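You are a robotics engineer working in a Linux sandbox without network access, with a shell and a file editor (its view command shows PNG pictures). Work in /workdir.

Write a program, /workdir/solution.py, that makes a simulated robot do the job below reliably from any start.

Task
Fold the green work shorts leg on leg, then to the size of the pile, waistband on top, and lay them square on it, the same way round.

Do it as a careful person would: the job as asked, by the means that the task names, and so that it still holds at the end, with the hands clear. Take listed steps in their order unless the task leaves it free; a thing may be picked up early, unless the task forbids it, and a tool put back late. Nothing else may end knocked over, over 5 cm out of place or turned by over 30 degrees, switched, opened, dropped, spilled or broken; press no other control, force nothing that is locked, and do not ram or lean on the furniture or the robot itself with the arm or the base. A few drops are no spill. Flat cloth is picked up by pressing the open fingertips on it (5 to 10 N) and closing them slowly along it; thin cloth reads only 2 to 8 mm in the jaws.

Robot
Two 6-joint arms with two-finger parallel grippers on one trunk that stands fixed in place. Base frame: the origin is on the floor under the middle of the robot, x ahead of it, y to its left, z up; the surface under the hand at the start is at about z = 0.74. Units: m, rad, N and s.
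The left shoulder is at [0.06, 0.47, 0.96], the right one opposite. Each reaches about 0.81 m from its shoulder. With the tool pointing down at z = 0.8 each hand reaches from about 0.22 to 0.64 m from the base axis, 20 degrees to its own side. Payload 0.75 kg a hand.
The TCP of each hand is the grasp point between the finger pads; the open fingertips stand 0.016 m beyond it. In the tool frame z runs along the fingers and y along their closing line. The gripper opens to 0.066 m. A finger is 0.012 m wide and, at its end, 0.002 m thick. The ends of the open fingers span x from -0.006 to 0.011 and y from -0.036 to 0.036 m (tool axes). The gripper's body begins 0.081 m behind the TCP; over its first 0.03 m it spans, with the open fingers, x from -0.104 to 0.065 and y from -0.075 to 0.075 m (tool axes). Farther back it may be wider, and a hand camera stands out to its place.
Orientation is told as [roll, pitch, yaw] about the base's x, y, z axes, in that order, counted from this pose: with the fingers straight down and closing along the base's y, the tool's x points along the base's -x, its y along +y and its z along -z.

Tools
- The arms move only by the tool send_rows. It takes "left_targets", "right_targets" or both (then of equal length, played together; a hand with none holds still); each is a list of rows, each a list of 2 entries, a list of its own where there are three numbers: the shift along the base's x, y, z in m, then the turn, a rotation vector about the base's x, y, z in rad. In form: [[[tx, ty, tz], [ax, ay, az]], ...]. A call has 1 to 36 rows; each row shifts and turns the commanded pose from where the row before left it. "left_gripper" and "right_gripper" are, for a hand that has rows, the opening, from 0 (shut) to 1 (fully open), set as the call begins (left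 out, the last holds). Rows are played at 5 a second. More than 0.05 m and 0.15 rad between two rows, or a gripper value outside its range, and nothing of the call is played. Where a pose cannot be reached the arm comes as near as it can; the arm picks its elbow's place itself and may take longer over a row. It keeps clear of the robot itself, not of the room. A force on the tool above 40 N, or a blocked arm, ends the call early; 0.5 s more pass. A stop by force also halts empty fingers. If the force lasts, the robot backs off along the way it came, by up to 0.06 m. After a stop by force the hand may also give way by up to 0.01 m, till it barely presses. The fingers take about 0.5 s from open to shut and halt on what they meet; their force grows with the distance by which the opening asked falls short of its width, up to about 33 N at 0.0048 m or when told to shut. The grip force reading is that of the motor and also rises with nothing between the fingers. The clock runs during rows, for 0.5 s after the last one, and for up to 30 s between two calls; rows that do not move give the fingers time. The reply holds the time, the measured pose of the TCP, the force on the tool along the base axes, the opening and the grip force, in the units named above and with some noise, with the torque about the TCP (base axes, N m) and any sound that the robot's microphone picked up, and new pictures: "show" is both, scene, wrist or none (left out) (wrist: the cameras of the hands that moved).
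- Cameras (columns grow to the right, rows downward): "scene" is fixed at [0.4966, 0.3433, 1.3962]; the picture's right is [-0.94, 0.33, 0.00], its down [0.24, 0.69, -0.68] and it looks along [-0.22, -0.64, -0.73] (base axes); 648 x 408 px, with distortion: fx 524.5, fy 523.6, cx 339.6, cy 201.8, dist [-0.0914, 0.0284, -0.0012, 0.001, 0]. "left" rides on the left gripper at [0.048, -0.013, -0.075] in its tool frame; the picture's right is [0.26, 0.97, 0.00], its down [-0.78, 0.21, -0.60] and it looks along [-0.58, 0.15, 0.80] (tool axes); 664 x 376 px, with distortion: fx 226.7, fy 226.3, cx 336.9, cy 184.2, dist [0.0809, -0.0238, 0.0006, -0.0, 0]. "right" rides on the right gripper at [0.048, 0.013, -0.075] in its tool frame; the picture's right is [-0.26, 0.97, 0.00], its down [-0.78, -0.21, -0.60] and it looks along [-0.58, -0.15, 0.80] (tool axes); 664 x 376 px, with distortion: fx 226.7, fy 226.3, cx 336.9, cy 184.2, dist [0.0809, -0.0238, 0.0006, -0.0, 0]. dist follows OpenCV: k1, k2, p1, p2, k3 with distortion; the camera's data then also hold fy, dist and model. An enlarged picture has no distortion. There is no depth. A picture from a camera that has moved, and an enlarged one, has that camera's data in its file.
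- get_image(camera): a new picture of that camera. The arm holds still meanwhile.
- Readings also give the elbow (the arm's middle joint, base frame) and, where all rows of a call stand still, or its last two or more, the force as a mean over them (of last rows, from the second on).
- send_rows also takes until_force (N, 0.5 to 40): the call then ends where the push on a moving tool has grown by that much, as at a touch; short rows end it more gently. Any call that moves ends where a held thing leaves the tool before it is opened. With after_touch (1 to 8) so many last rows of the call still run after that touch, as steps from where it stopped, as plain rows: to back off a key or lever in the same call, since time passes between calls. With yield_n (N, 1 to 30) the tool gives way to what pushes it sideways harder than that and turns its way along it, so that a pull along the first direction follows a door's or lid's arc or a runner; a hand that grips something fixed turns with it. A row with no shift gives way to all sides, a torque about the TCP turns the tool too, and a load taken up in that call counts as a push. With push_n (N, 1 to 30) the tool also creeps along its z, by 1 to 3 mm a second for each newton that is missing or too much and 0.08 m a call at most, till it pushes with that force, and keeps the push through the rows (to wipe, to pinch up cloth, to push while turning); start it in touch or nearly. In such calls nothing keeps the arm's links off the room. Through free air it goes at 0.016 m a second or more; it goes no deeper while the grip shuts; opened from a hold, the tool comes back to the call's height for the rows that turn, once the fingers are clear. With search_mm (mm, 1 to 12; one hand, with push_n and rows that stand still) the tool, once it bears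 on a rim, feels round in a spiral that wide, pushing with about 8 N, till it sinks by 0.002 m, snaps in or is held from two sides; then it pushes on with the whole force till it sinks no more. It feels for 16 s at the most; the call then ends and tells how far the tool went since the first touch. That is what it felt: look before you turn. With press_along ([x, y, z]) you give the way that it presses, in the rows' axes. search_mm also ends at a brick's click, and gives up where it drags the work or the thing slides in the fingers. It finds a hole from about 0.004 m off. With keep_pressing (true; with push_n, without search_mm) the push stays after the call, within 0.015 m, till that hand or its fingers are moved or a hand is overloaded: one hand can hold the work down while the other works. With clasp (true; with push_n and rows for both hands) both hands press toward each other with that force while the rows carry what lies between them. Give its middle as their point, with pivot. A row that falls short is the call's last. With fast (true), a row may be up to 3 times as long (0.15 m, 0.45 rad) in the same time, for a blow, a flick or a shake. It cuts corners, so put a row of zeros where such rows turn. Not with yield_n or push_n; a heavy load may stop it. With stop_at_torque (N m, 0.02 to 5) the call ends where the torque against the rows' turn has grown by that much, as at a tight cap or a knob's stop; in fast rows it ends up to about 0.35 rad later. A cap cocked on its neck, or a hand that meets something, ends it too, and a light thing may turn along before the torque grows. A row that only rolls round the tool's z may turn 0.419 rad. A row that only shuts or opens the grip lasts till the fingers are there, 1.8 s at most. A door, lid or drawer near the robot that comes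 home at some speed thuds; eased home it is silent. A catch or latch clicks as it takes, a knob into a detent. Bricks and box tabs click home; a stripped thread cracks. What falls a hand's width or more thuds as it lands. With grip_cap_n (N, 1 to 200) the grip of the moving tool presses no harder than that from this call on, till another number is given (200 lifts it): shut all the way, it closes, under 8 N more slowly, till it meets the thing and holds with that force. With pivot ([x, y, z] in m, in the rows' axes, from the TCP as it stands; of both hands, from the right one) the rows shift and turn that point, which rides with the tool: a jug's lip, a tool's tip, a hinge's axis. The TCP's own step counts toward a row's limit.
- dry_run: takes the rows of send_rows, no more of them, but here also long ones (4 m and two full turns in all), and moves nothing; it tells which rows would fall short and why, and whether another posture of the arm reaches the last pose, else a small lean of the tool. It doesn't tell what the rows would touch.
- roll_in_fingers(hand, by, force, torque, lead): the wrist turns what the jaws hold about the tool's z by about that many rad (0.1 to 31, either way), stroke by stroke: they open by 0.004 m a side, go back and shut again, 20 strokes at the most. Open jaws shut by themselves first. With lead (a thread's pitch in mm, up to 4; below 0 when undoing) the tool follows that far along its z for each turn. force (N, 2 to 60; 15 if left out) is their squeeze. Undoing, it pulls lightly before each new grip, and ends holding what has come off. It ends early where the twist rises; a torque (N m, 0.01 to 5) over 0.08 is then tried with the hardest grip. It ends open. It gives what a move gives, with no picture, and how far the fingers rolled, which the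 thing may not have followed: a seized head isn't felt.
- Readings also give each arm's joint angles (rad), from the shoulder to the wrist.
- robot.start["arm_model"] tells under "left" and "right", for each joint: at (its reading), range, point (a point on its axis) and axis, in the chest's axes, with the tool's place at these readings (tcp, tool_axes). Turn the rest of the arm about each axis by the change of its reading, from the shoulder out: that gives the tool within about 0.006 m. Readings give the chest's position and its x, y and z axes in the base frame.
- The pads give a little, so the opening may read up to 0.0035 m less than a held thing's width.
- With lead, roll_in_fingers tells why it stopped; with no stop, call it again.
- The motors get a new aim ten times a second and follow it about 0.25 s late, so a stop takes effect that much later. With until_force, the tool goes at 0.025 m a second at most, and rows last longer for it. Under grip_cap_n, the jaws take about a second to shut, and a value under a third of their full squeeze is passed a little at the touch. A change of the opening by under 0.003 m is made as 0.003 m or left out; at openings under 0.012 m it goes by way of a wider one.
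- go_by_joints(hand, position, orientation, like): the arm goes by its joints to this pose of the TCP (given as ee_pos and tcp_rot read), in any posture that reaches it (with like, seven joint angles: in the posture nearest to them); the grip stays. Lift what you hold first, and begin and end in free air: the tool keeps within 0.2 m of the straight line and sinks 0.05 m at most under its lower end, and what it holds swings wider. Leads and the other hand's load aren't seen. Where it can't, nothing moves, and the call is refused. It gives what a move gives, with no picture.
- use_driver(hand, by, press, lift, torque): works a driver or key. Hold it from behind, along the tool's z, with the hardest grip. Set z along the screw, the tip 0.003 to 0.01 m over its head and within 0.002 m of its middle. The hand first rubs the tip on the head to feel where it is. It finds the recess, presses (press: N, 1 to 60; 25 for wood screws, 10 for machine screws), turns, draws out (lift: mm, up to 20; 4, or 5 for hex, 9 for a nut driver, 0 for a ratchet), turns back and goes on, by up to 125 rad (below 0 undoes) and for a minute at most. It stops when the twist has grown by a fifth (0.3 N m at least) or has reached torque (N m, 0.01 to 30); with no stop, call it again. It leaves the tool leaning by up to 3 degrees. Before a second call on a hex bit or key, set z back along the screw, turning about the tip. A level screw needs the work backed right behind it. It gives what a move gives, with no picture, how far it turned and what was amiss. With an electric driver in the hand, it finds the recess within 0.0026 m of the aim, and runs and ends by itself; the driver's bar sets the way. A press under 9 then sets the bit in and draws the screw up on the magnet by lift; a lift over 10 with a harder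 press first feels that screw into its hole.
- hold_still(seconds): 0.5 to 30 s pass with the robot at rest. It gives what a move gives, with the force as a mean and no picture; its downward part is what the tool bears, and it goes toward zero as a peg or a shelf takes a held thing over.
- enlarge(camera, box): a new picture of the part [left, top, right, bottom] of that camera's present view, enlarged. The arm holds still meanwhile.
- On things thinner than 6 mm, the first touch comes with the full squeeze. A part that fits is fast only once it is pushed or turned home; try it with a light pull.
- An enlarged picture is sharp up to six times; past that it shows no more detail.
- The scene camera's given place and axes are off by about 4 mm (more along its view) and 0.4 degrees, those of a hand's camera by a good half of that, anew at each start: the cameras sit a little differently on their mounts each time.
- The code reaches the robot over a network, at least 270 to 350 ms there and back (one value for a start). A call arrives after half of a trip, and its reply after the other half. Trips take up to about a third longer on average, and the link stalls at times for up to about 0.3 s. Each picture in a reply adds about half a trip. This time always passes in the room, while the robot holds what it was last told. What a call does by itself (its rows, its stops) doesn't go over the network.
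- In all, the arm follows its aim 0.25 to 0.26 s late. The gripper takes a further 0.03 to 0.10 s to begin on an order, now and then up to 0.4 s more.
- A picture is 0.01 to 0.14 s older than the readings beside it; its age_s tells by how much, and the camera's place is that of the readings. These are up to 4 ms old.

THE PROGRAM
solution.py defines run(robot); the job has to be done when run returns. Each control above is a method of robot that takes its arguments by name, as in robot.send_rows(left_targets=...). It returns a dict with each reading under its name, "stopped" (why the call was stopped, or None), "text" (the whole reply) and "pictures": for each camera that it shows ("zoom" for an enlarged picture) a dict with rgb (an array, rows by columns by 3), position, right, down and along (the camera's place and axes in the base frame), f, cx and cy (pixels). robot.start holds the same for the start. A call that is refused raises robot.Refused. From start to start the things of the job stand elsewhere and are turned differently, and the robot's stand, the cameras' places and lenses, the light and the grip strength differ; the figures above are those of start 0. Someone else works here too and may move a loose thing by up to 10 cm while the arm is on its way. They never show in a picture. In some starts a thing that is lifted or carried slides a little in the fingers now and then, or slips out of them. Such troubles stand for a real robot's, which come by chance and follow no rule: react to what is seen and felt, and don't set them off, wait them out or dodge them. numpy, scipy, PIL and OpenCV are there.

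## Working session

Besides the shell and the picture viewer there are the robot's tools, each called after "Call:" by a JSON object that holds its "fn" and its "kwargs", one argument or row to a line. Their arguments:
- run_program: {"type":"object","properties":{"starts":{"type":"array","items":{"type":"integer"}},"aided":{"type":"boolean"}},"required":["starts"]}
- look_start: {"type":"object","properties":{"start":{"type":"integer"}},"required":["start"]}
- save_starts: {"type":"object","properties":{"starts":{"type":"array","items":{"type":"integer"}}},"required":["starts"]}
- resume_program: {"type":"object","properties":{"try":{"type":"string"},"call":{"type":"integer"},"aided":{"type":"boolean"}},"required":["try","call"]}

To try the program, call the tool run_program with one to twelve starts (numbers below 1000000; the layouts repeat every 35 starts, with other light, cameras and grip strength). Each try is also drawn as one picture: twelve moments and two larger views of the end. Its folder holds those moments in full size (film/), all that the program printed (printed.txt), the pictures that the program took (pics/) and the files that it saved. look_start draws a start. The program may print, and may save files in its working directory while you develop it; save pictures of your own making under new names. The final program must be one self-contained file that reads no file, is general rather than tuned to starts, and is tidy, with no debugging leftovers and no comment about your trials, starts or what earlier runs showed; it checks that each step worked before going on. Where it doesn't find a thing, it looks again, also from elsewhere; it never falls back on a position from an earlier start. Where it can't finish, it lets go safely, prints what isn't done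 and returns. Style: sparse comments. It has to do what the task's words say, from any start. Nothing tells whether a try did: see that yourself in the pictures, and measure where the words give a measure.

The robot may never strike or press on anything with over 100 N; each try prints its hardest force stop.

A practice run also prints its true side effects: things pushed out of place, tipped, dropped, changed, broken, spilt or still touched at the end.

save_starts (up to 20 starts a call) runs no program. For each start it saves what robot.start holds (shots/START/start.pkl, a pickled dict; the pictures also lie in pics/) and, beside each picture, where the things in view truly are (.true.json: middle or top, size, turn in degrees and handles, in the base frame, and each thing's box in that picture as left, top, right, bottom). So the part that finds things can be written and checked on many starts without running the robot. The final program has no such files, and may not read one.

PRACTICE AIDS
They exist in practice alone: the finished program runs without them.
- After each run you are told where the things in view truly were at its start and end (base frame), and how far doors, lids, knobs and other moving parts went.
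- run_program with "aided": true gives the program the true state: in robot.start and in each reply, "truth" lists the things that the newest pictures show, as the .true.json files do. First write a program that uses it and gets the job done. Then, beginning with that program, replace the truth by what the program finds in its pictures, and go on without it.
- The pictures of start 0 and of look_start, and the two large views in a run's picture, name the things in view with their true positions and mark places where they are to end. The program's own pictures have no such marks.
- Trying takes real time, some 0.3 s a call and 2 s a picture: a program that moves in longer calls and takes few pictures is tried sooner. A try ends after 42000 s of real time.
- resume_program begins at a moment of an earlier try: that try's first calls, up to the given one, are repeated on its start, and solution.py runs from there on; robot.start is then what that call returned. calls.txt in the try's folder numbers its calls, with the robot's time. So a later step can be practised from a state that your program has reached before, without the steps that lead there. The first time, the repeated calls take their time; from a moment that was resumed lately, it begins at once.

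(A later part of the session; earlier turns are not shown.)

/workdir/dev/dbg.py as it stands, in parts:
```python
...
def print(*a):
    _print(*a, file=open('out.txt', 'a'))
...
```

```bash
cd /workdir; cut -c1-170 runs/011_start386/out.txt | sed -n 1,200p | tail -n +22
```

```text
    l [0.289 0.217 0.778] [17.3  0.1 -0. ] err [ 2.  1. 11.] [ 0.  -0.1 -0.5] F [1.9, -1.5, 4.2] Tx -0.17 w 0.0
    r [ 0.37  -0.055  0.775] [16.1 -0.  -0.2] err [ 2. -3.  8.] [0.2 0.  0.7] F [4.1, 4.0, 3.5] Tx 0.18 w 0.0
[7 press<stroke] t=14.5 wall=317  
    l [0.288 0.216 0.745] [16.9  0.1 -0.1] err [ 1. -1. -1.] [ 0.1 -0.1 -0.1] F [2.1, -0.8, 12.4] Tx -0.15 w 0.0
    r [ 0.369 -0.052  0.745] [16.5  0.3 -0.1] err [ 1. -0. -1.] [ 0.1 -0.3  0.3] F [-3.1, -7.1, 12.0] Tx -0.01 w 0.0
[8 stroke<fold1] t=16.1 wall=391  
    l [0.295 0.186 0.746] [17.   0.   0.3] err [-2.  3.  8.] [-0.3 -0.  -0.2] F [-5.3, 8.3, 6.0] Tx 0.22 w 0.0
    r [ 0.36  -0.022  0.745] [16.8  0.1 -0.5] err [ 2. -4.  8.] [ 0.5 -0.1  0. ] F [-8.0, -17.3, 7.4] Tx -0.18 w 0.0
[9 rise<stroke] t=17.3 wall=454  
    l [0.291 0.189 0.811] [16.8 -0.9  2.2] err [-6.  6. -6.] [-2.2  0.9 -0. ] F [-0.5, -0.2, -5.9] Tx 0.16 w 0.0
    r [ 0.353 -0.026  0.795] [16.8 -2.2 -2.5] err [ -5.  -8. -22.] [ 2.3  2.3 -0.1] F [-1.3, -2.9, -6.4] Tx -0.12 w 0.0
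    T [[0.132, 0.31, 0.743], [0.296, -0.221, 0.742], [0.738, -0.001, 0.745], [0.62, 0.376, 0.75]] neck [0.68, 0.189, 0.742] top 0.757 open 0.98
[10 fold1<run] t=20.0 wall=461  
    l [0.635 0.177 0.821] [17.1 33.4  0.3] err [-8. -0. -1.] [-0.4  1.2  0.3] F [-15.1, 10.3, 1.5] Tx 0.25 w 0.0655
[11 hover<pinch] t=21.8 wall=468  
    l [0.64  0.176 0.77 ] [16.9 33.8  0.2] err [-4. -2.  3.] [-0.2  0.8  0.4] F [0.6, -0.7, 3.9] Tx -0.24 w 0.0655
    r [0.257 0.057 0.774] [17.2 -1.  -0.8] err [ 0. -1.  7.] [ 0.8 -0.   0. ] F [0.0, -0.1, 3.7] Tx 0.24 w 0.0661
    T [[0.132, 0.31, 0.743], [0.296, -0.221, 0.742], [0.738, -0.001, 0.745], [0.62, 0.376, 0.75]] neck [0.68, 0.189, 0.742] top 0.757 open 0.98
[12 press<pinch] t=24.1 wall=533  
    l [0.647 0.176 0.748] [16.9 35.8 -0.2] err [ 3. -1.  2.] [ 0.1 -1.2  0.3] F [-14.6, 8.6, 14.4] Tx -0.38 w 0.0655
    r [0.258 0.062 0.744] [17.1 -0.3  0.4] err [ 1.  4. -2.] [-0.4 -0.8  0.2] F [3.3, 9.3, 18.2] Tx 0.99 w 0.0661
[13 stay<pinch] t=25.8 wall=654  
    l [0.649 0.177 0.749] [17.2 36.1 -0.7] err [ 6. -1.  8.] [ 0.4 -1.5 -0.3] F [-6.5, 3.8, 10.4] Tx -0.25 w 0.0101
    r [0.259 0.062 0.744] [17.1  0.   0.7] err [2. 5. 8.] [-0.9 -1.  -0. ] F [1.0, 0.7, 13.8] Tx 0.3 w 0.0115
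    T [[0.146, 0.295, 0.752], [0.286, -0.194, 0.75], [0.733, 0.014, 0.747], [0.636, 0.348, 0.75]] neck [0.686, 0.183, 0.768] top 0.776 open 0.9
[14 fold1<run] t=27.8 wall=894  
    l [0.647 0.206 0.82 ] [27.3 25.4 -0.8] err [ -6.   1. -38.] [-2.7  1.3  1.2] F [0.6, -1.5, -6.7] Tx 0.18 w 0.0067
    r [0.288 0.01  0.832] [28.8 -2.4 -1. ] err [ -5.  -1. -26.] [1.  1.7 0.3] F [9.4, 20.7, -3.9] Tx -0.21 w 0.0036
    T [[0.142, 0.176, 0.756], [0.336, -0.198, 0.747], [0.741, 0.084, 0.746], [0.604, 0.344, 0.751]] neck [0.682, 0.222, 0.831] top 0.843 open 0.77
[15 fold1<run] t=31.0 wall=1144  
    l [0.571 0.252 1.022] [90.  -1.4 -6.1] err [  6.  -2. -30.] [-2.9 -2.5  0.2] F [0.0, -0.9, -7.1] Tx 0.21 w 0.0067
    r [ 0.56  -0.153  1.042] [ 88.5  10.8 -13.4] err [ -5.   2. -10.] [-2.5  1.1  0.3] F [-21.3, -13.2, -10.0] Tx -0.21 w 0.0036
    T [[0.566, -0.212, 0.785], [0.611, -0.208, 0.792], [0.589, 0.274, 0.847], [0.54, 0.273, 0.843]] neck [0.568, 0.289, 1.019] top 1.051 open 0.14
[16 fold1<run] t=33.4 wall=1272  
    l [0.422 0.255 0.893] [90.4  1.8 -3.1] err [  2.   1. -13.] [-2.  -1.8 -0.3] F [10.9, -6.9, -1.7] Tx -0.18 w 0.0067
    r [ 0.418 -0.154  0.886] [89.9 -1.6 -1.9] err [ -2.   1. -21.] [-3.1  1.6  0.1] F [13.4, 13.5, -2.4] Tx -0.13 w 0.0036
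    T [[0.53, -0.199, 0.742], [0.582, -0.193, 0.747], [0.498, 0.292, 0.741], [0.436, 0.265, 0.741]] neck [0.418, 0.293, 0.895] top 0.912 open 0.31
[17 fold1<run] t=35.7 wall=1390  
    l [0.279 0.253 0.754] [90.5  5.  -8.5] err [ 4. -1.  2.] [ 0.5 -0.9 -0.5] F [-0.5, 1.3, 4.1] Tx 0.16 w 0.007
    r [ 0.277 -0.153  0.755] [89.5  0.5 -8.1] err [2. 2. 3.] [-0.4 -0.4  0.5] F [2.0, 2.0, 6.8] Tx 0.04 w 0.0036
    T [[0.522, -0.201, 0.741], [0.533, -0.199, 0.764], [0.452, 0.285, 0.765], [0.432, 0.275, 0.741]] neck [0.272, 0.291, 0.755] top 0.774 open 0.47
[18 stay<fold1] t=38.5 wall=1546  
    l [0.279 0.254 0.753] [90.5  5.2 -8.4] err [4. 0. 1.] [ 0.4 -1.1 -0.5] F [0.1, 0.7, 4.6] Tx -0.04 w 0.0529
    r [ 0.276 -0.153  0.754] [89.8  0.2 -8.1] err [1. 2. 2.] [-0.6 -0.4  0.1] F [1.4, 1.0, 3.8] Tx 0.06 w 0.0524
[19 fold1<run] t=43.1 wall=1585  
    l [0.301 0.3   0.997] [-43.9 -19.7  -0.2] err [ 1.  0. -3.] [ 0.5 -0.3 -0.9] F [-6.7, 5.6, -3.9] Tx 0.07 w 0.0661
    r [ 0.328 -0.168  0.997] [ 30.2 -20.4   0.3] err [-2.  2. -3.] [-0.2  0.4 -0.3] F [-12.1, -12.4, -5.5] Tx 0.03 w 0.0655
    T [[0.522, -0.201, 0.741], [0.533, -0.199, 0.764], [0.455, 0.284, 0.765], [0.432, 0.275, 0.741]] neck [0.267, 0.293, 0.748] top 0.772 open 0.49
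[20 hover<pinch] t=45.9 wall=1597  
    r [0.392 0.001 0.766] [-4.2 -0.2 -0.2] err [-2. -1. -3.] [0.2 0.2 0. ] F [-2.3, -3.9, 3.1] Tx 0.14 w 0.0655
    T [[0.522, -0.201, 0.741], [0.533, -0.199, 0.764], [0.455, 0.284, 0.765], [0.432, 0.275, 0.741]] neck [0.267, 0.293, 0.748] top 0.772 open 0.49
[21 press<pinch] t=48.1 wall=1673  
    r [0.394 0.004 0.747] [-4.3  0.6  0.2] err [ 0.  2. -1.] [-0.2 -0.6  0.1] F [-6.8, -9.4, 13.4] Tx 0.48 w 0.0655
[22 stay<pinch] t=49.6 wall=1806  
    r [0.396 0.006 0.747] [-4.6  0.9  0.7] err [2. 4. 9.] [-0.9 -0.8  0.2] F [-2.1, -3.5, 14.8] Tx 0.28 w 0.0148
    T [[0.515, -0.19, 0.741], [0.516, -0.187, 0.766], [0.46, 0.264, 0.765], [0.444, 0.262, 0.741]] neck [0.272, 0.277, 0.749] top 0.782 open 0.44
[23 carry<run] t=51.6 wall=1944  
    r [0.393 0.004 0.862] [-4.4  0.2 -0.6] err [ -3.  -3. -35.] [3.  1.  0.2] F [-2.8, -2.4, -8.2] Tx -0.18 w 0.0073
    T [[0.497, -0.144, 0.741], [0.491, -0.141, 0.768], [0.467, 0.206, 0.764], [0.455, 0.204, 0.741]] neck [0.277, 0.226, 0.747] top 0.889 open 0.32
[24 carry<run] t=54.0 wall=2112  
    r [ 0.4   -0.046  1.06 ] [-4.   5.4  8.3] err [  5.   8. -32.] [2.8 1.6 0.2] F [3.7, 6.6, -6.8] Tx 0.0 w 0.0073
    T [[0.474, -0.085, 0.83], [0.457, -0.119, 0.852], [0.472, 0.031, 0.812], [0.477, -0.013, 0.807]] neck [0.315, -0.021, 0.771] top 1.08 open 0.1
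[25 carry<run] t=57.3 wall=2335  
    r [ 0.513 -0.452  1.087] [-81.6   0.8  -0.4] err [ 0.  5. -5.] [ 0.4 -0.8 -0.4] F [-19.0, -1.9, -14.1] Tx -0.25 w 0.0067
    l [ 0.334 -0.028  0.993] [-78.9   9.3   2.8] err [ 4.  2. -7.] [ 0.7  0.5 -0.9] F [-10.5, 19.0, -7.1] Tx -0.13 w 0.0661
    T [[0.493, -0.523, 0.854], [0.466, -0.493, 0.875], [0.58, -0.503, 0.831], [0.539, -0.533, 0.84]] neck [0.571, -0.404, 0.796] top 1.109 open 0.1
[26 carry<run] t=59.7 wall=2485  
    r [ 0.376 -0.471  0.93 ] [-82.4   0.9  -1.4] err [ 2.  5. -5.] [ 1.5 -0.9  0.4] F [12.0, 1.9, -0.1] Tx 0.14 w 0.0067
    l [ 0.334 -0.03   0.993] [-78.9   9.5   2.9] err [ 4.  0. -7.] [ 0.5  0.3 -1. ] F [-11.0, 20.7, -7.8] Tx -0.1 w 0.0661
    T [[0.457, -0.506, 0.773], [0.408, -0.478, 0.774], [0.531, -0.541, 0.745], [0.496, -0.528, 0.741]] neck [0.537, -0.367, 0.742] top 0.952 open 0.17
[27 carry<run] t=62.0 wall=2591  ["right hand out of reach, approached as far as the arm can: row 5 (row 5: the arm would meet the robot's body; short by 0.005 m and 0.0 
    r [ 0.248 -0.491  0.796] [-82.1   0.4  -2.9] err [11.  5. 11.] [-2.2 -1.1  0.1] F [6.4, 1.2, 9.3] Tx 0.06 w 0.007
    l [ 0.334 -0.03   0.993] [-79.    9.5   2.9] err [ 4.  0. -7.] [ 0.5  0.3 -0.9] F [-9.7, 17.3, -6.4] Tx -0.08 w 0.0661
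    T [[0.447, -0.514, 0.774], [0.404, -0.483, 0.774], [0.499, -0.544, 0.795], [0.492, -0.536, 0.77]] neck [0.508, -0.356, 0.777] top 0.825 open 0.24
[28 stay<carry] t=65.0 wall=2647  
    r [ 0.244 -0.492  0.794] [-82.    0.7  -3.5] err [-4. -1. -2.] [ 0.6 -0.3 -0.1] F [3.1, -0.8, 7.5] Tx 0.15 w 0.0532
[29 carry<run] t=68.5 wall=2674  
    r [ 0.322 -0.481  1.023] [ -0.4 -23.8  -1.3] err [-8. -1. -7.] [1.1 0.9 0.9] F [-11.6, -0.3, -5.2] Tx -0.1 w 0.0661
    T [[0.447, -0.514, 0.773], [0.405, -0.483, 0.774], [0.504, -0.543, 0.792], [0.493, -0.536, 0.767]] neck [0.508, -0.356, 0.774] top 0.823 open 0.25
```

View /workdir/runs/011_start386/film.png

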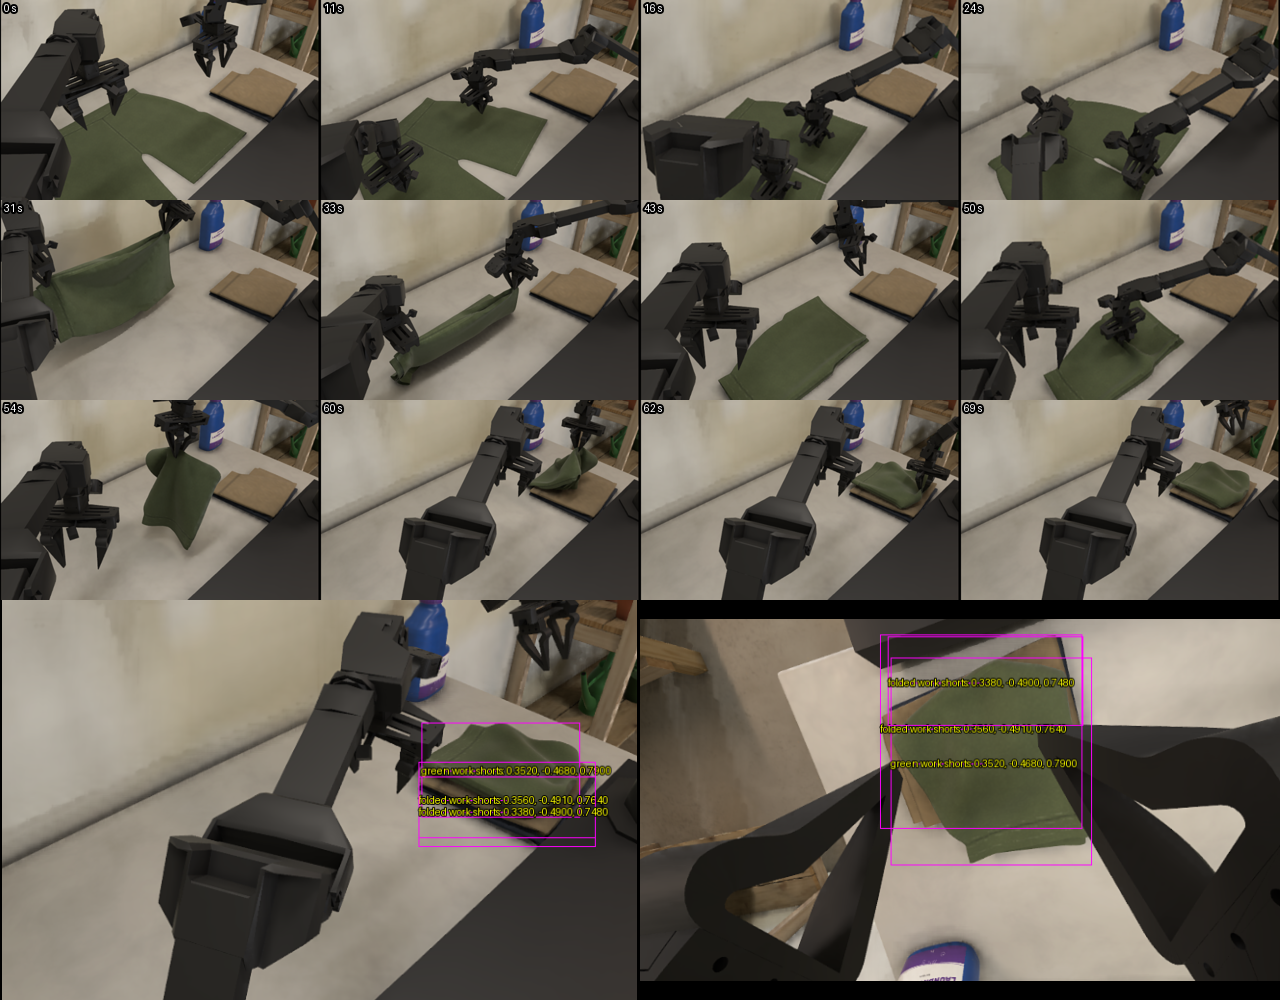

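```bash
cd /workdir; for s in 1 36 71 106 141 176 211 246 281 316 351 386; do echo "== $s $(head -1 runs/011_start$s/out.txt | cut -c1-48)"; grep -A2 -E "hover<pinch|press<pinch|pinch<fold1|stay<pinch" runs/011_start$s/out.txt | grep -E "^    r" | head -4 | cut -c5-150; done; ls runs/011_start1/pics | grep right.png; cat dev/mont.py
```

```text
== 1 {'slit': 0.05, 'sh': 0.035, 'force': 6, 'taut': 
r [0.246 0.076 0.771] [14.4 -5.2  0.8] err [-2. -5.  4.] [ 0.6  0.3 -0. ] F [-6.1, -14.5, 2.8] Tx 0.28 w 0.0658
r [0.249 0.084 0.745] [14.1 -4.6  1.5] err [ 1.  3. -1.] [-0.1 -0.3  0.3] F [-2.9, -7.2, 14.3] Tx 0.78 w 0.066
r [0.25  0.085 0.745] [14.  -4.3  1.8] err [2. 5. 7.] [-0.5 -0.6  0.1] F [-1.7, -8.5, 10.6] Tx 0.09 w 0.0013
== 36 {'slit': 0.065, 'sh': 0.035, 'force': 6, 'taut':
r [0.245 0.082 0.77 ] [13.6 -5.1  1.5] err [-0. -7.  3.] [1.3 0.3 0.1] F [-7.3, -24.4, 3.1] Tx 0.32 w 0.0656
r [0.247 0.093 0.741] [13.1 -4.2  3.5] err [ 1.  4. -5.] [-0.6 -0.6  0.4] F [-5.2, -19.1, 10.4] Tx 0.57 w 0.0659
r [0.247 0.094 0.741] [13.3 -4.6  3.2] err [1. 5. 8.] [-1.2 -0.8  0.5] F [-9.0, -25.8, 10.0] Tx 0.08 w 0.0659
r [0.247 0.094 0.739] [13.6 -4.9  2.8] err [1. 5. 6.] [-0.8 -0.4  0.2] F [-7.2, -22.4, 8.0] Tx 0.01 w 0.0
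== 71 {'slit': -0.04, 'sh': 0.035, 'force': 6, 'taut':
r [0.256 0.051 0.771] [17.7 -0.5 -0.7] err [-0. -4.  4.] [0.7 0.  0. ] F [-2.7, -8.3, 2.1] Tx 0.24 w 0.0658
r [0.256 0.057 0.739] [17.5 -0.3  0. ] err [ 0.  1. -7.] [-0.  -0.1  0.2] F [-5.6, -14.7, 12.0] Tx 0.64 w 0.066
r [0.258 0.058 0.739] [17.3  0.2  0.3] err [2. 3. 8.] [-0.5 -0.6  0.2] F [-1.5, -9.0, 9.9] Tx 0.22 w 0.0
== 106 {'slit': -0.055, 'sh': 0.035, 'force': 6, 'taut'
r [0.257 0.057 0.77 ] [17.5 -2.2 -0.6] err [3. 0. 3.] [ 0.6 -0.3  0.3] F [-0.3, -0.5, 3.7] Tx 0.24 w 0.0661
r [0.256 0.06  0.741] [17.6 -1.9  0.6] err [ 1.  3. -5.] [-0.6 -0.6  0.2] F [1.2, 2.6, 13.2] Tx 0.67 w 0.0661
r [0.255 0.062 0.741] [17.6 -2.   0.7] err [1. 5. 8.] [-0.9 -0.5  0. ] F [-3.0, -10.5, 10.9] Tx 0.19 w 0.0024
== 141 {'slit': 0.05, 'sh': 0.05, 'force': 6, 'taut': 0
r [0.26 0.08 0.77] [14.1  1.6 -0.6] err [-2. -4.  3.] [ 0.6  0.3 -0.3] F [-6.3, -15.6, 3.2] Tx 0.2 w 0.0659
r [0.264 0.088 0.743] [13.7  2.3  0.4] err [ 1.  4. -3.] [-0.4 -0.4  0.2] F [-9.0, -24.0, 11.1] Tx 0.15 w 0.0659
r [0.266 0.088 0.743] [13.2  2.7  0.5] err [3. 4. 8.] [-0.7 -0.7  0.5] F [-0.3, -5.2, 10.2] Tx 0.15 w 0.0
== 176 {'slit': 0.05, 'sh': 0.035, 'force': 9, 'taut': 
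r [0.248 0.078 0.768] [13.8 -3.9  0.6] err [-1. -4.  1.] [0.9 0.3 0.2] F [-8.1, -24.7, 2.5] Tx 0.08 w 0.066
r [0.25  0.086 0.745] [13.5 -3.   2. ] err [ 1.  4. -1.] [-0.5 -0.6  0.4] F [-3.5, -9.6, 14.1] Tx 0.87 w 0.066
r [0.25  0.087 0.745] [13.8 -3.4  1.6] err [1. 5. 8.] [-0.9 -0.7  0.4] F [-8.4, -20.2, 11.0] Tx 0.25 w 0.066
r [0.252 0.086 0.744] [13.8 -3.4  1.4] err [2. 4. 7.] [-0.8 -0.7  0.2] F [-6.8, -22.8, 9.7] Tx -0.07 w 0.0
== 211 {'slit': 0.05, 'sh': 0.035, 'force': 4, 'taut': 
r [0.246 0.077 0.77 ] [13.2 -5.5  1.6] err [-1. -6.  3.] [0.9 0.5 0.1] F [-8.2, -23.4, 3.2] Tx 0.26 w 0.0656
r [0.25  0.087 0.748] [12.8 -4.4  3.1] err [2. 4. 2.] [-0.6 -0.6  0.3] F [-5.2, -17.1, 11.0] Tx 0.6 w 0.0659
r [0.25  0.089 0.747] [12.8 -4.1  3.4] err [2. 6. 6.] [-1.1 -0.9  0.2] F [-0.5, -4.6, 7.8] Tx 0.15 w 0.0
== 246 {'slit': 0.04, 'sh': 0.035, 'force': 6, 'taut': 
r [0.251 0.075 0.771] [14.5 -3.7 -1.1] err [-1. -2.  4.] [ 1.1  0.4 -0. ] F [-7.0, -24.6, 2.3] Tx 0.25 w 0.066
r [0.253 0.083 0.741] [14.2 -2.6  0.8] err [ 1.  5. -5.] [-0.8 -0.7  0.2] F [-0.4, -2.9, 11.8] Tx 0.66 w 0.066
r [0.253 0.082 0.741] [14.2 -3.  -0. ] err [1. 5. 8.] [-0.9 -0.8  0.3] F [-8.9, -24.6, 9.4] Tx -0.14 w 0.066
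r [0.253 0.083 0.741] [14.2 -3.  -0. ] err [1. 6. 8.] [-1.1 -0.7  0.2] F [-5.6, -17.5, 9.8] Tx -0.2 w 0.0071
== 281 {'slit': 0.05, 'sh': 0.035, 'force': 6, 'taut': 
r [0.245 0.078 0.772] [13.8 -5.1  0.6] err [-3. -5.  5.] [1.3 0.4 0. ] F [-7.8, -23.7, 2.9] Tx 0.25 w 0.0657
r [0.247 0.086 0.739] [13.4 -4.4  2.3] err [-1.  3. -7.] [-0.4 -0.3  0.2] F [-7.7, -22.2, 10.9] Tx 0.56 w 0.066
r [0.25  0.086 0.738] [13.3 -4.1  2.5] err [3. 4. 6.] [-0.8 -0.5  0.2] F [-5.2, -15.6, 7.3] Tx -0.19 w 0.0
== 316 {'slit': 0.065, 'sh': 0.05, 'force': 6, 'taut': 
r [0.256 0.088 0.768] [13.1  0.8  1.1] err [-2. -4.  1.] [ 1.3  0.8 -0.2] F [-7.5, -23.6, 3.2] Tx 0.18 w 0.0659
r [0.26  0.099 0.747] [12.8  2.6  3.8] err [1. 7. 1.] [-1.4 -1.1  0.2] F [2.4, 5.9, 13.9] Tx 0.76 w 0.0661
r [0.26  0.099 0.746] [12.5  1.6  2.1] err [2. 7. 7.] [-1.3 -1.   0.5] F [-7.1, -22.9, 8.6] Tx -0.03 w 0.0657
r [0.261 0.097 0.745] [12.4  1.6  1.7] err [3. 5. 7.] [-1.  -1.   0.3] F [-5.5, -19.5, 8.7] Tx -0.23 w 0.0086
== 351 {'slit': -0.055, 'sh': 0.05, 'force': 6, 'taut':
r [0.268 0.064 0.772] [17.5 -0.1 -0.4] err [ 0. -0.  5.] [ 0.4  0.1 -0.1] F [0.2, 0.9, 4.4] Tx 0.28 w 0.066
r [0.27  0.068 0.744] [17.2  0.8  0.5] err [ 2.  4. -2.] [-0.5 -0.8  0.2] F [5.5, 14.9, 15.5] Tx 0.88 w 0.066
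r [0.27  0.068 0.744] [17.2  0.9  0.5] err [3. 4. 8.] [-0.7 -0.9  0. ] F [-4.9, -15.6, 11.7] Tx -0.04 w 0.0122
r [ 0.315 -0.024  0.77 ] [-16.5   0.5  -0.6] err [-1. -3.  1.] [ 0.6 -0.5  0. ] F [-2.2, -5.6, 4.0] Tx 0.19 w 0.046
== 386 {'slit': -0.07, 'sh': 0.035, 'force': 8, 'taut':
r [0.257 0.057 0.774] [17.2 -1.  -0.8] err [ 0. -1.  7.] [ 0.8 -0.   0. ] F [0.0, -0.1, 3.7] Tx 0.24 w 0.0661
r [0.258 0.062 0.744] [17.1 -0.3  0.4] err [ 1.  4. -2.] [-0.4 -0.8  0.2] F [3.3, 9.3, 18.2] Tx 0.99 w 0.0661
r [0.259 0.062 0.744] [17.1  0.   0.7] err [2. 5. 8.] [-0.9 -1.  -0. ] F [1.0, 0.7, 13.8] Tx 0.3 w 0.0115
r [0.392 0.001 0.766] [-4.2 -0.2 -0.2] err [-2. -1. -3.] [0.2 0.2 0. ] F [-2.3, -3.9, 3.1] Tx 0.14 w 0.0655
000_right.png
001_right.png
013_right.png
016_right.png
import sys, cv2, numpy as np
out=sys.argv[1]; cols=int(sys.argv[2]); fs=sys.argv[3:]
ims=[]
for f in fs:
    im=cv2.imread(f); im=cv2.copyMakeBorder(im[:408,:664],0,max(0,408-im.shape[0]),0,max(0,664-im.shape[1]),0)
    cv2.putText(im,'/'.join(f.split('/')[-3::2]),(5,20),0,0.6,(0,255,255),2); ims.append(im)
while len(ims)%cols: ims.append(ims[0]*0)
cv2.imwrite(out,np.vstack([np.hstack(ims[i:i+cols]) for i in range(0,len(ims),cols)]))
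```

```bash
cd /workdir; fs=""; for s in 71 106 141 351 386 246; do fs="$fs $(ls runs/011_start$s/pics/*right.png | sed -n 3,4p)"; done; python3 dev/mont.py dev/o.png 4 $fs; python3 -c "
import cv2; im=cv2.imread('dev/o.png'); cv2.imwrite('dev/o.png',cv2.resize(im,None,fx=0.72,fy=0.72,interpolation=cv2.INTER_AREA))"
```

```text
(no output)
```

View /workdir/dev/o.png

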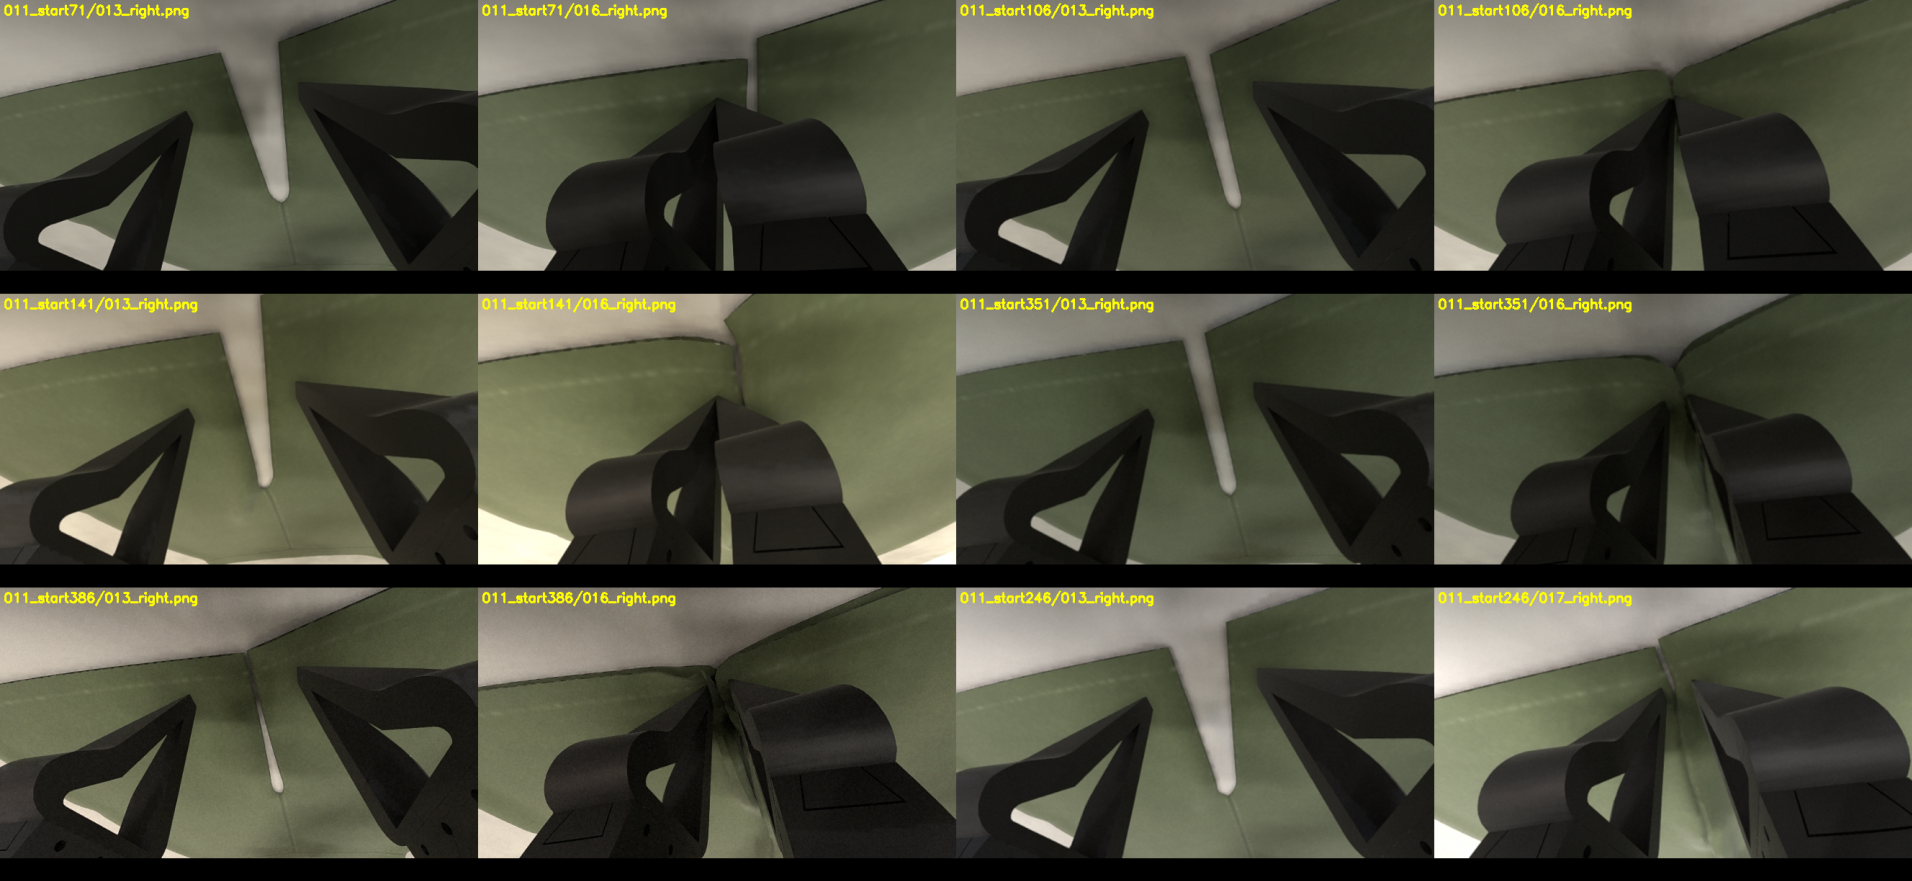

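```bash
cd /workdir; for s in 246 351 386; do ls runs/011_start$s/pics/*.png | xargs -n1 basename | tr '\n' ' ' | sed 's/.png//g'; echo; done; grep -E "^    T|fold1<run" runs/011_start351/out.txt | cut -c1-170 | sed -n 5,16p;  grep -E "^    T|fold1<run" runs/011_start246/out.txt | cut -c1-170 | sed -n 5,16p
```

```text
000_left 000_right 000_scene 001_left 001_right 006_scene 011_scene 013_left 013_right 017_left 017_right 018_scene 019_left 019_right 019_scene 020_scene 021_left 021_right 023_left 023_right 023_scene 024_right 028_right 029_right 029_scene 030_right 030_scene 031_left 031_right 031_scene 032_left 032_right 032_scene 033_left 033_right 033_scene 035_right 035_scene 
000_left 000_right 000_scene 001_left 001_right 006_scene 011_scene 013_left 013_right 016_left 016_right 017_scene 018_left 018_right 018_scene 019_scene 020_left 020_right 022_left 022_right 022_scene 023_right 027_right 028_right 028_scene 029_right 029_scene 030_left 030_right 030_scene 031_left 031_right 031_scene 032_left 032_right 032_scene 034_right 034_scene 
000_left 000_right 000_scene 001_left 001_right 006_scene 011_scene 013_left 013_right 016_left 016_right 017_scene 018_left 018_right 018_scene 019_scene 020_left 020_right 023_left 023_right 023_scene 024_right 026_right 028_right 028_scene 029_right 029_scene 030_left 030_right 030_scene 031_left 031_right 031_scene 032_left 032_right 032_scene 034_right 034_scene 
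    T [[0.128, 0.322, 0.743], [0.299, -0.228, 0.742], [0.735, 0.002, 0.745], [0.616, 0.378, 0.75]] neck [0.676, 0.192, 0.742] top 0.757 open 0.99
    T [[0.142, 0.313, 0.747], [0.288, -0.201, 0.745], [0.729, 0.02, 0.746], [0.634, 0.347, 0.751]] neck [0.679, 0.184, 0.773] top 0.774 open 0.91
[14 fold1<run] t=28.1 wall=924  
    T [[0.15, 0.311, 0.747], [0.337, -0.202, 0.744], [0.736, 0.089, 0.744], [0.642, 0.343, 0.75]] neck [0.675, 0.22, 0.84] top 0.844 open 0.85
[15 fold1<run] t=31.4 wall=1172  
    T [[0.334, 0.056, 0.743], [0.569, -0.196, 0.772], [0.641, 0.272, 0.866], [0.582, 0.288, 0.859]] neck [0.566, 0.29, 1.027] top 1.047 open 0.26
[16 fold1<run] t=33.9 wall=1287  
    T [[0.334, 0.056, 0.743], [0.565, -0.196, 0.742], [0.506, 0.288, 0.744], [0.471, 0.286, 0.741]] neck [0.417, 0.296, 0.898] top 0.915 open 0.34
[17 fold1<run] t=35.9 wall=1393  
    T [[0.312, 0.058, 0.742], [0.533, -0.186, 0.756], [0.445, 0.291, 0.765], [0.431, 0.301, 0.746]] neck [0.269, 0.292, 0.765] top 0.78 open 0.47
[19 fold1<run] t=43.4 wall=1630  
    T [[0.312, 0.058, 0.741], [0.54, -0.186, 0.755], [0.447, 0.289, 0.764], [0.434, 0.299, 0.746]] neck [0.254, 0.291, 0.755] top 0.773 open 0.49
    T [[0.149, 0.363, 0.744], [0.291, -0.225, 0.742], [0.734, -0.004, 0.745], [0.624, 0.375, 0.75]] neck [0.681, 0.188, 0.742] top 0.757 open 0.99
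    T [[0.151, 0.341, 0.744], [0.291, -0.208, 0.743], [0.73, 0.02, 0.746], [0.646, 0.34, 0.75]] neck [0.679, 0.185, 0.772] top 0.773 open 0.94
[15 fold1<run] t=29.2 wall=1074  
    T [[0.139, 0.226, 0.743], [0.343, -0.199, 0.743], [0.742, 0.092, 0.743], [0.623, 0.33, 0.75]] neck [0.675, 0.221, 0.848] top 0.852 open 0.78
[16 fold1<run] t=32.3 wall=1259  
    T [[0.571, -0.174, 0.741], [0.541, -0.111, 0.744], [0.571, 0.295, 0.867], [0.545, 0.273, 0.867]] neck [0.571, 0.285, 1.035] top 1.054 open 0.15
[17 fold1<run] t=34.9 wall=1372  
    T [[0.554, -0.173, 0.741], [0.542, -0.11, 0.742], [0.445, 0.305, 0.741], [0.439, 0.26, 0.741]] neck [0.422, 0.289, 0.906] top 0.922 open 0.34
[18 fold1<run] t=37.0 wall=1490  
    T [[0.548, -0.177, 0.742], [0.543, -0.109, 0.743], [0.424, 0.335, 0.745], [0.427, 0.284, 0.743]] neck [0.274, 0.285, 0.769] top 0.79 open 0.53
[20 fold1<run] t=44.5 wall=1716  
    T [[0.547, -0.178, 0.742], [0.543, -0.109, 0.743], [0.426, 0.336, 0.744], [0.427, 0.284, 0.742]] neck [0.25, 0.279, 0.753] top 0.792 open 0.54
```

```bash
cd /workdir; cut -c1-110 runs/011_start386/calls.txt | sed -n 15,26p; python3 - <<'E'
import pickle,numpy as np
L=pickle.load(open('runs/011_start386/log.pkl','rb'))
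print(np.round(L[18]['errors'],4).tolist()); print(L[18]['t'], list(L[18]['pictures']))
print(L[26]['text'])
E
python3 dev/mont.py dev/o.png 3 runs/011_start386/pics/{023_left,023_right,023_scene,029_scene,030_left,018_scene}.png
```

```text
15 31.0 s send_rows
16 33.4 s send_rows
17 35.7 s send_rows
18 38.5 s send_rows
19 43.1 s send_rows
20 45.9 s send_rows
21 48.1 s send_rows
22 49.6 s send_rows
23 51.6 s send_rows
24 54.0 s send_rows
25 57.3 s send_rows
26 59.7 s send_rows
[0.0013, -0.0018, 0.001, 0.0239, 0.0119, -0.0041, -0.0005, 0.0033, 0.0028, 0.0004, 0.0007, 0.0003, 0.0008, -0.0002, -0.0009, -0.002, -0.003, 0.002, 0.0399, 0.0396, -0.0369, 0.0007, -0.0038, 0.0041, -0.0016, -0.001, -0.0007, -0.001, 0.0012, -0.0004, 0.0022, 0.0017, -0.0005, -0.0002, 0.0005, -0.0011]
43.1 ['scene', 'right', 'left']
t: 62.0
left_ee_pos: [0.3334, -0.0337, 1.0059]
left_tcp_rot: [0.033, -0.183, -1.393]
left_ft_force: [-9.7, 17.3, -6.4]
left_wrist_torque: [-0.21, -0.11, 0.04]
left_width: 0.0661
left_grasp_force: 0.1
left_joint angles: [1.065, 0.716, 0.0, 0.672, 0.028, 1.571, -0.323]
left_elbow: [0.177, 0.2592, 1.147]
right_ee_pos: [0.2484, -0.4889, 0.8074]
right_tcp_rot: [-0.015, -0.033, -1.433]
right_ft_force: [6.4, 1.2, 9.3]
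right_wrist_torque: [0.08, 0.07, -0.08]
right_width: 0.007
right_grasp_force: 22.9
right_joint angles: [-0.063, -0.079, 0.0, 2.676, -0.066, 0.553, 1.426]
right_elbow: [0.096, -0.472, 1.264]
right hand out of reach, approached as far as the arm can: row 5 (row 5: the arm would meet the robot's body; short by 0.005 m and 0.0 rad)
left joints allow a turn about the tool's z of: [2.618, -3.316]
right joints allow a turn about the tool's z of: [1.047, -3.142]
chest position: [-0.0001, 0.0001, 0.9601]
chest axes: [[1.0, 0.0, 0.0], [0.0, 1.0, -0.0001], [0.0, 0.0001, 1.0]]
```

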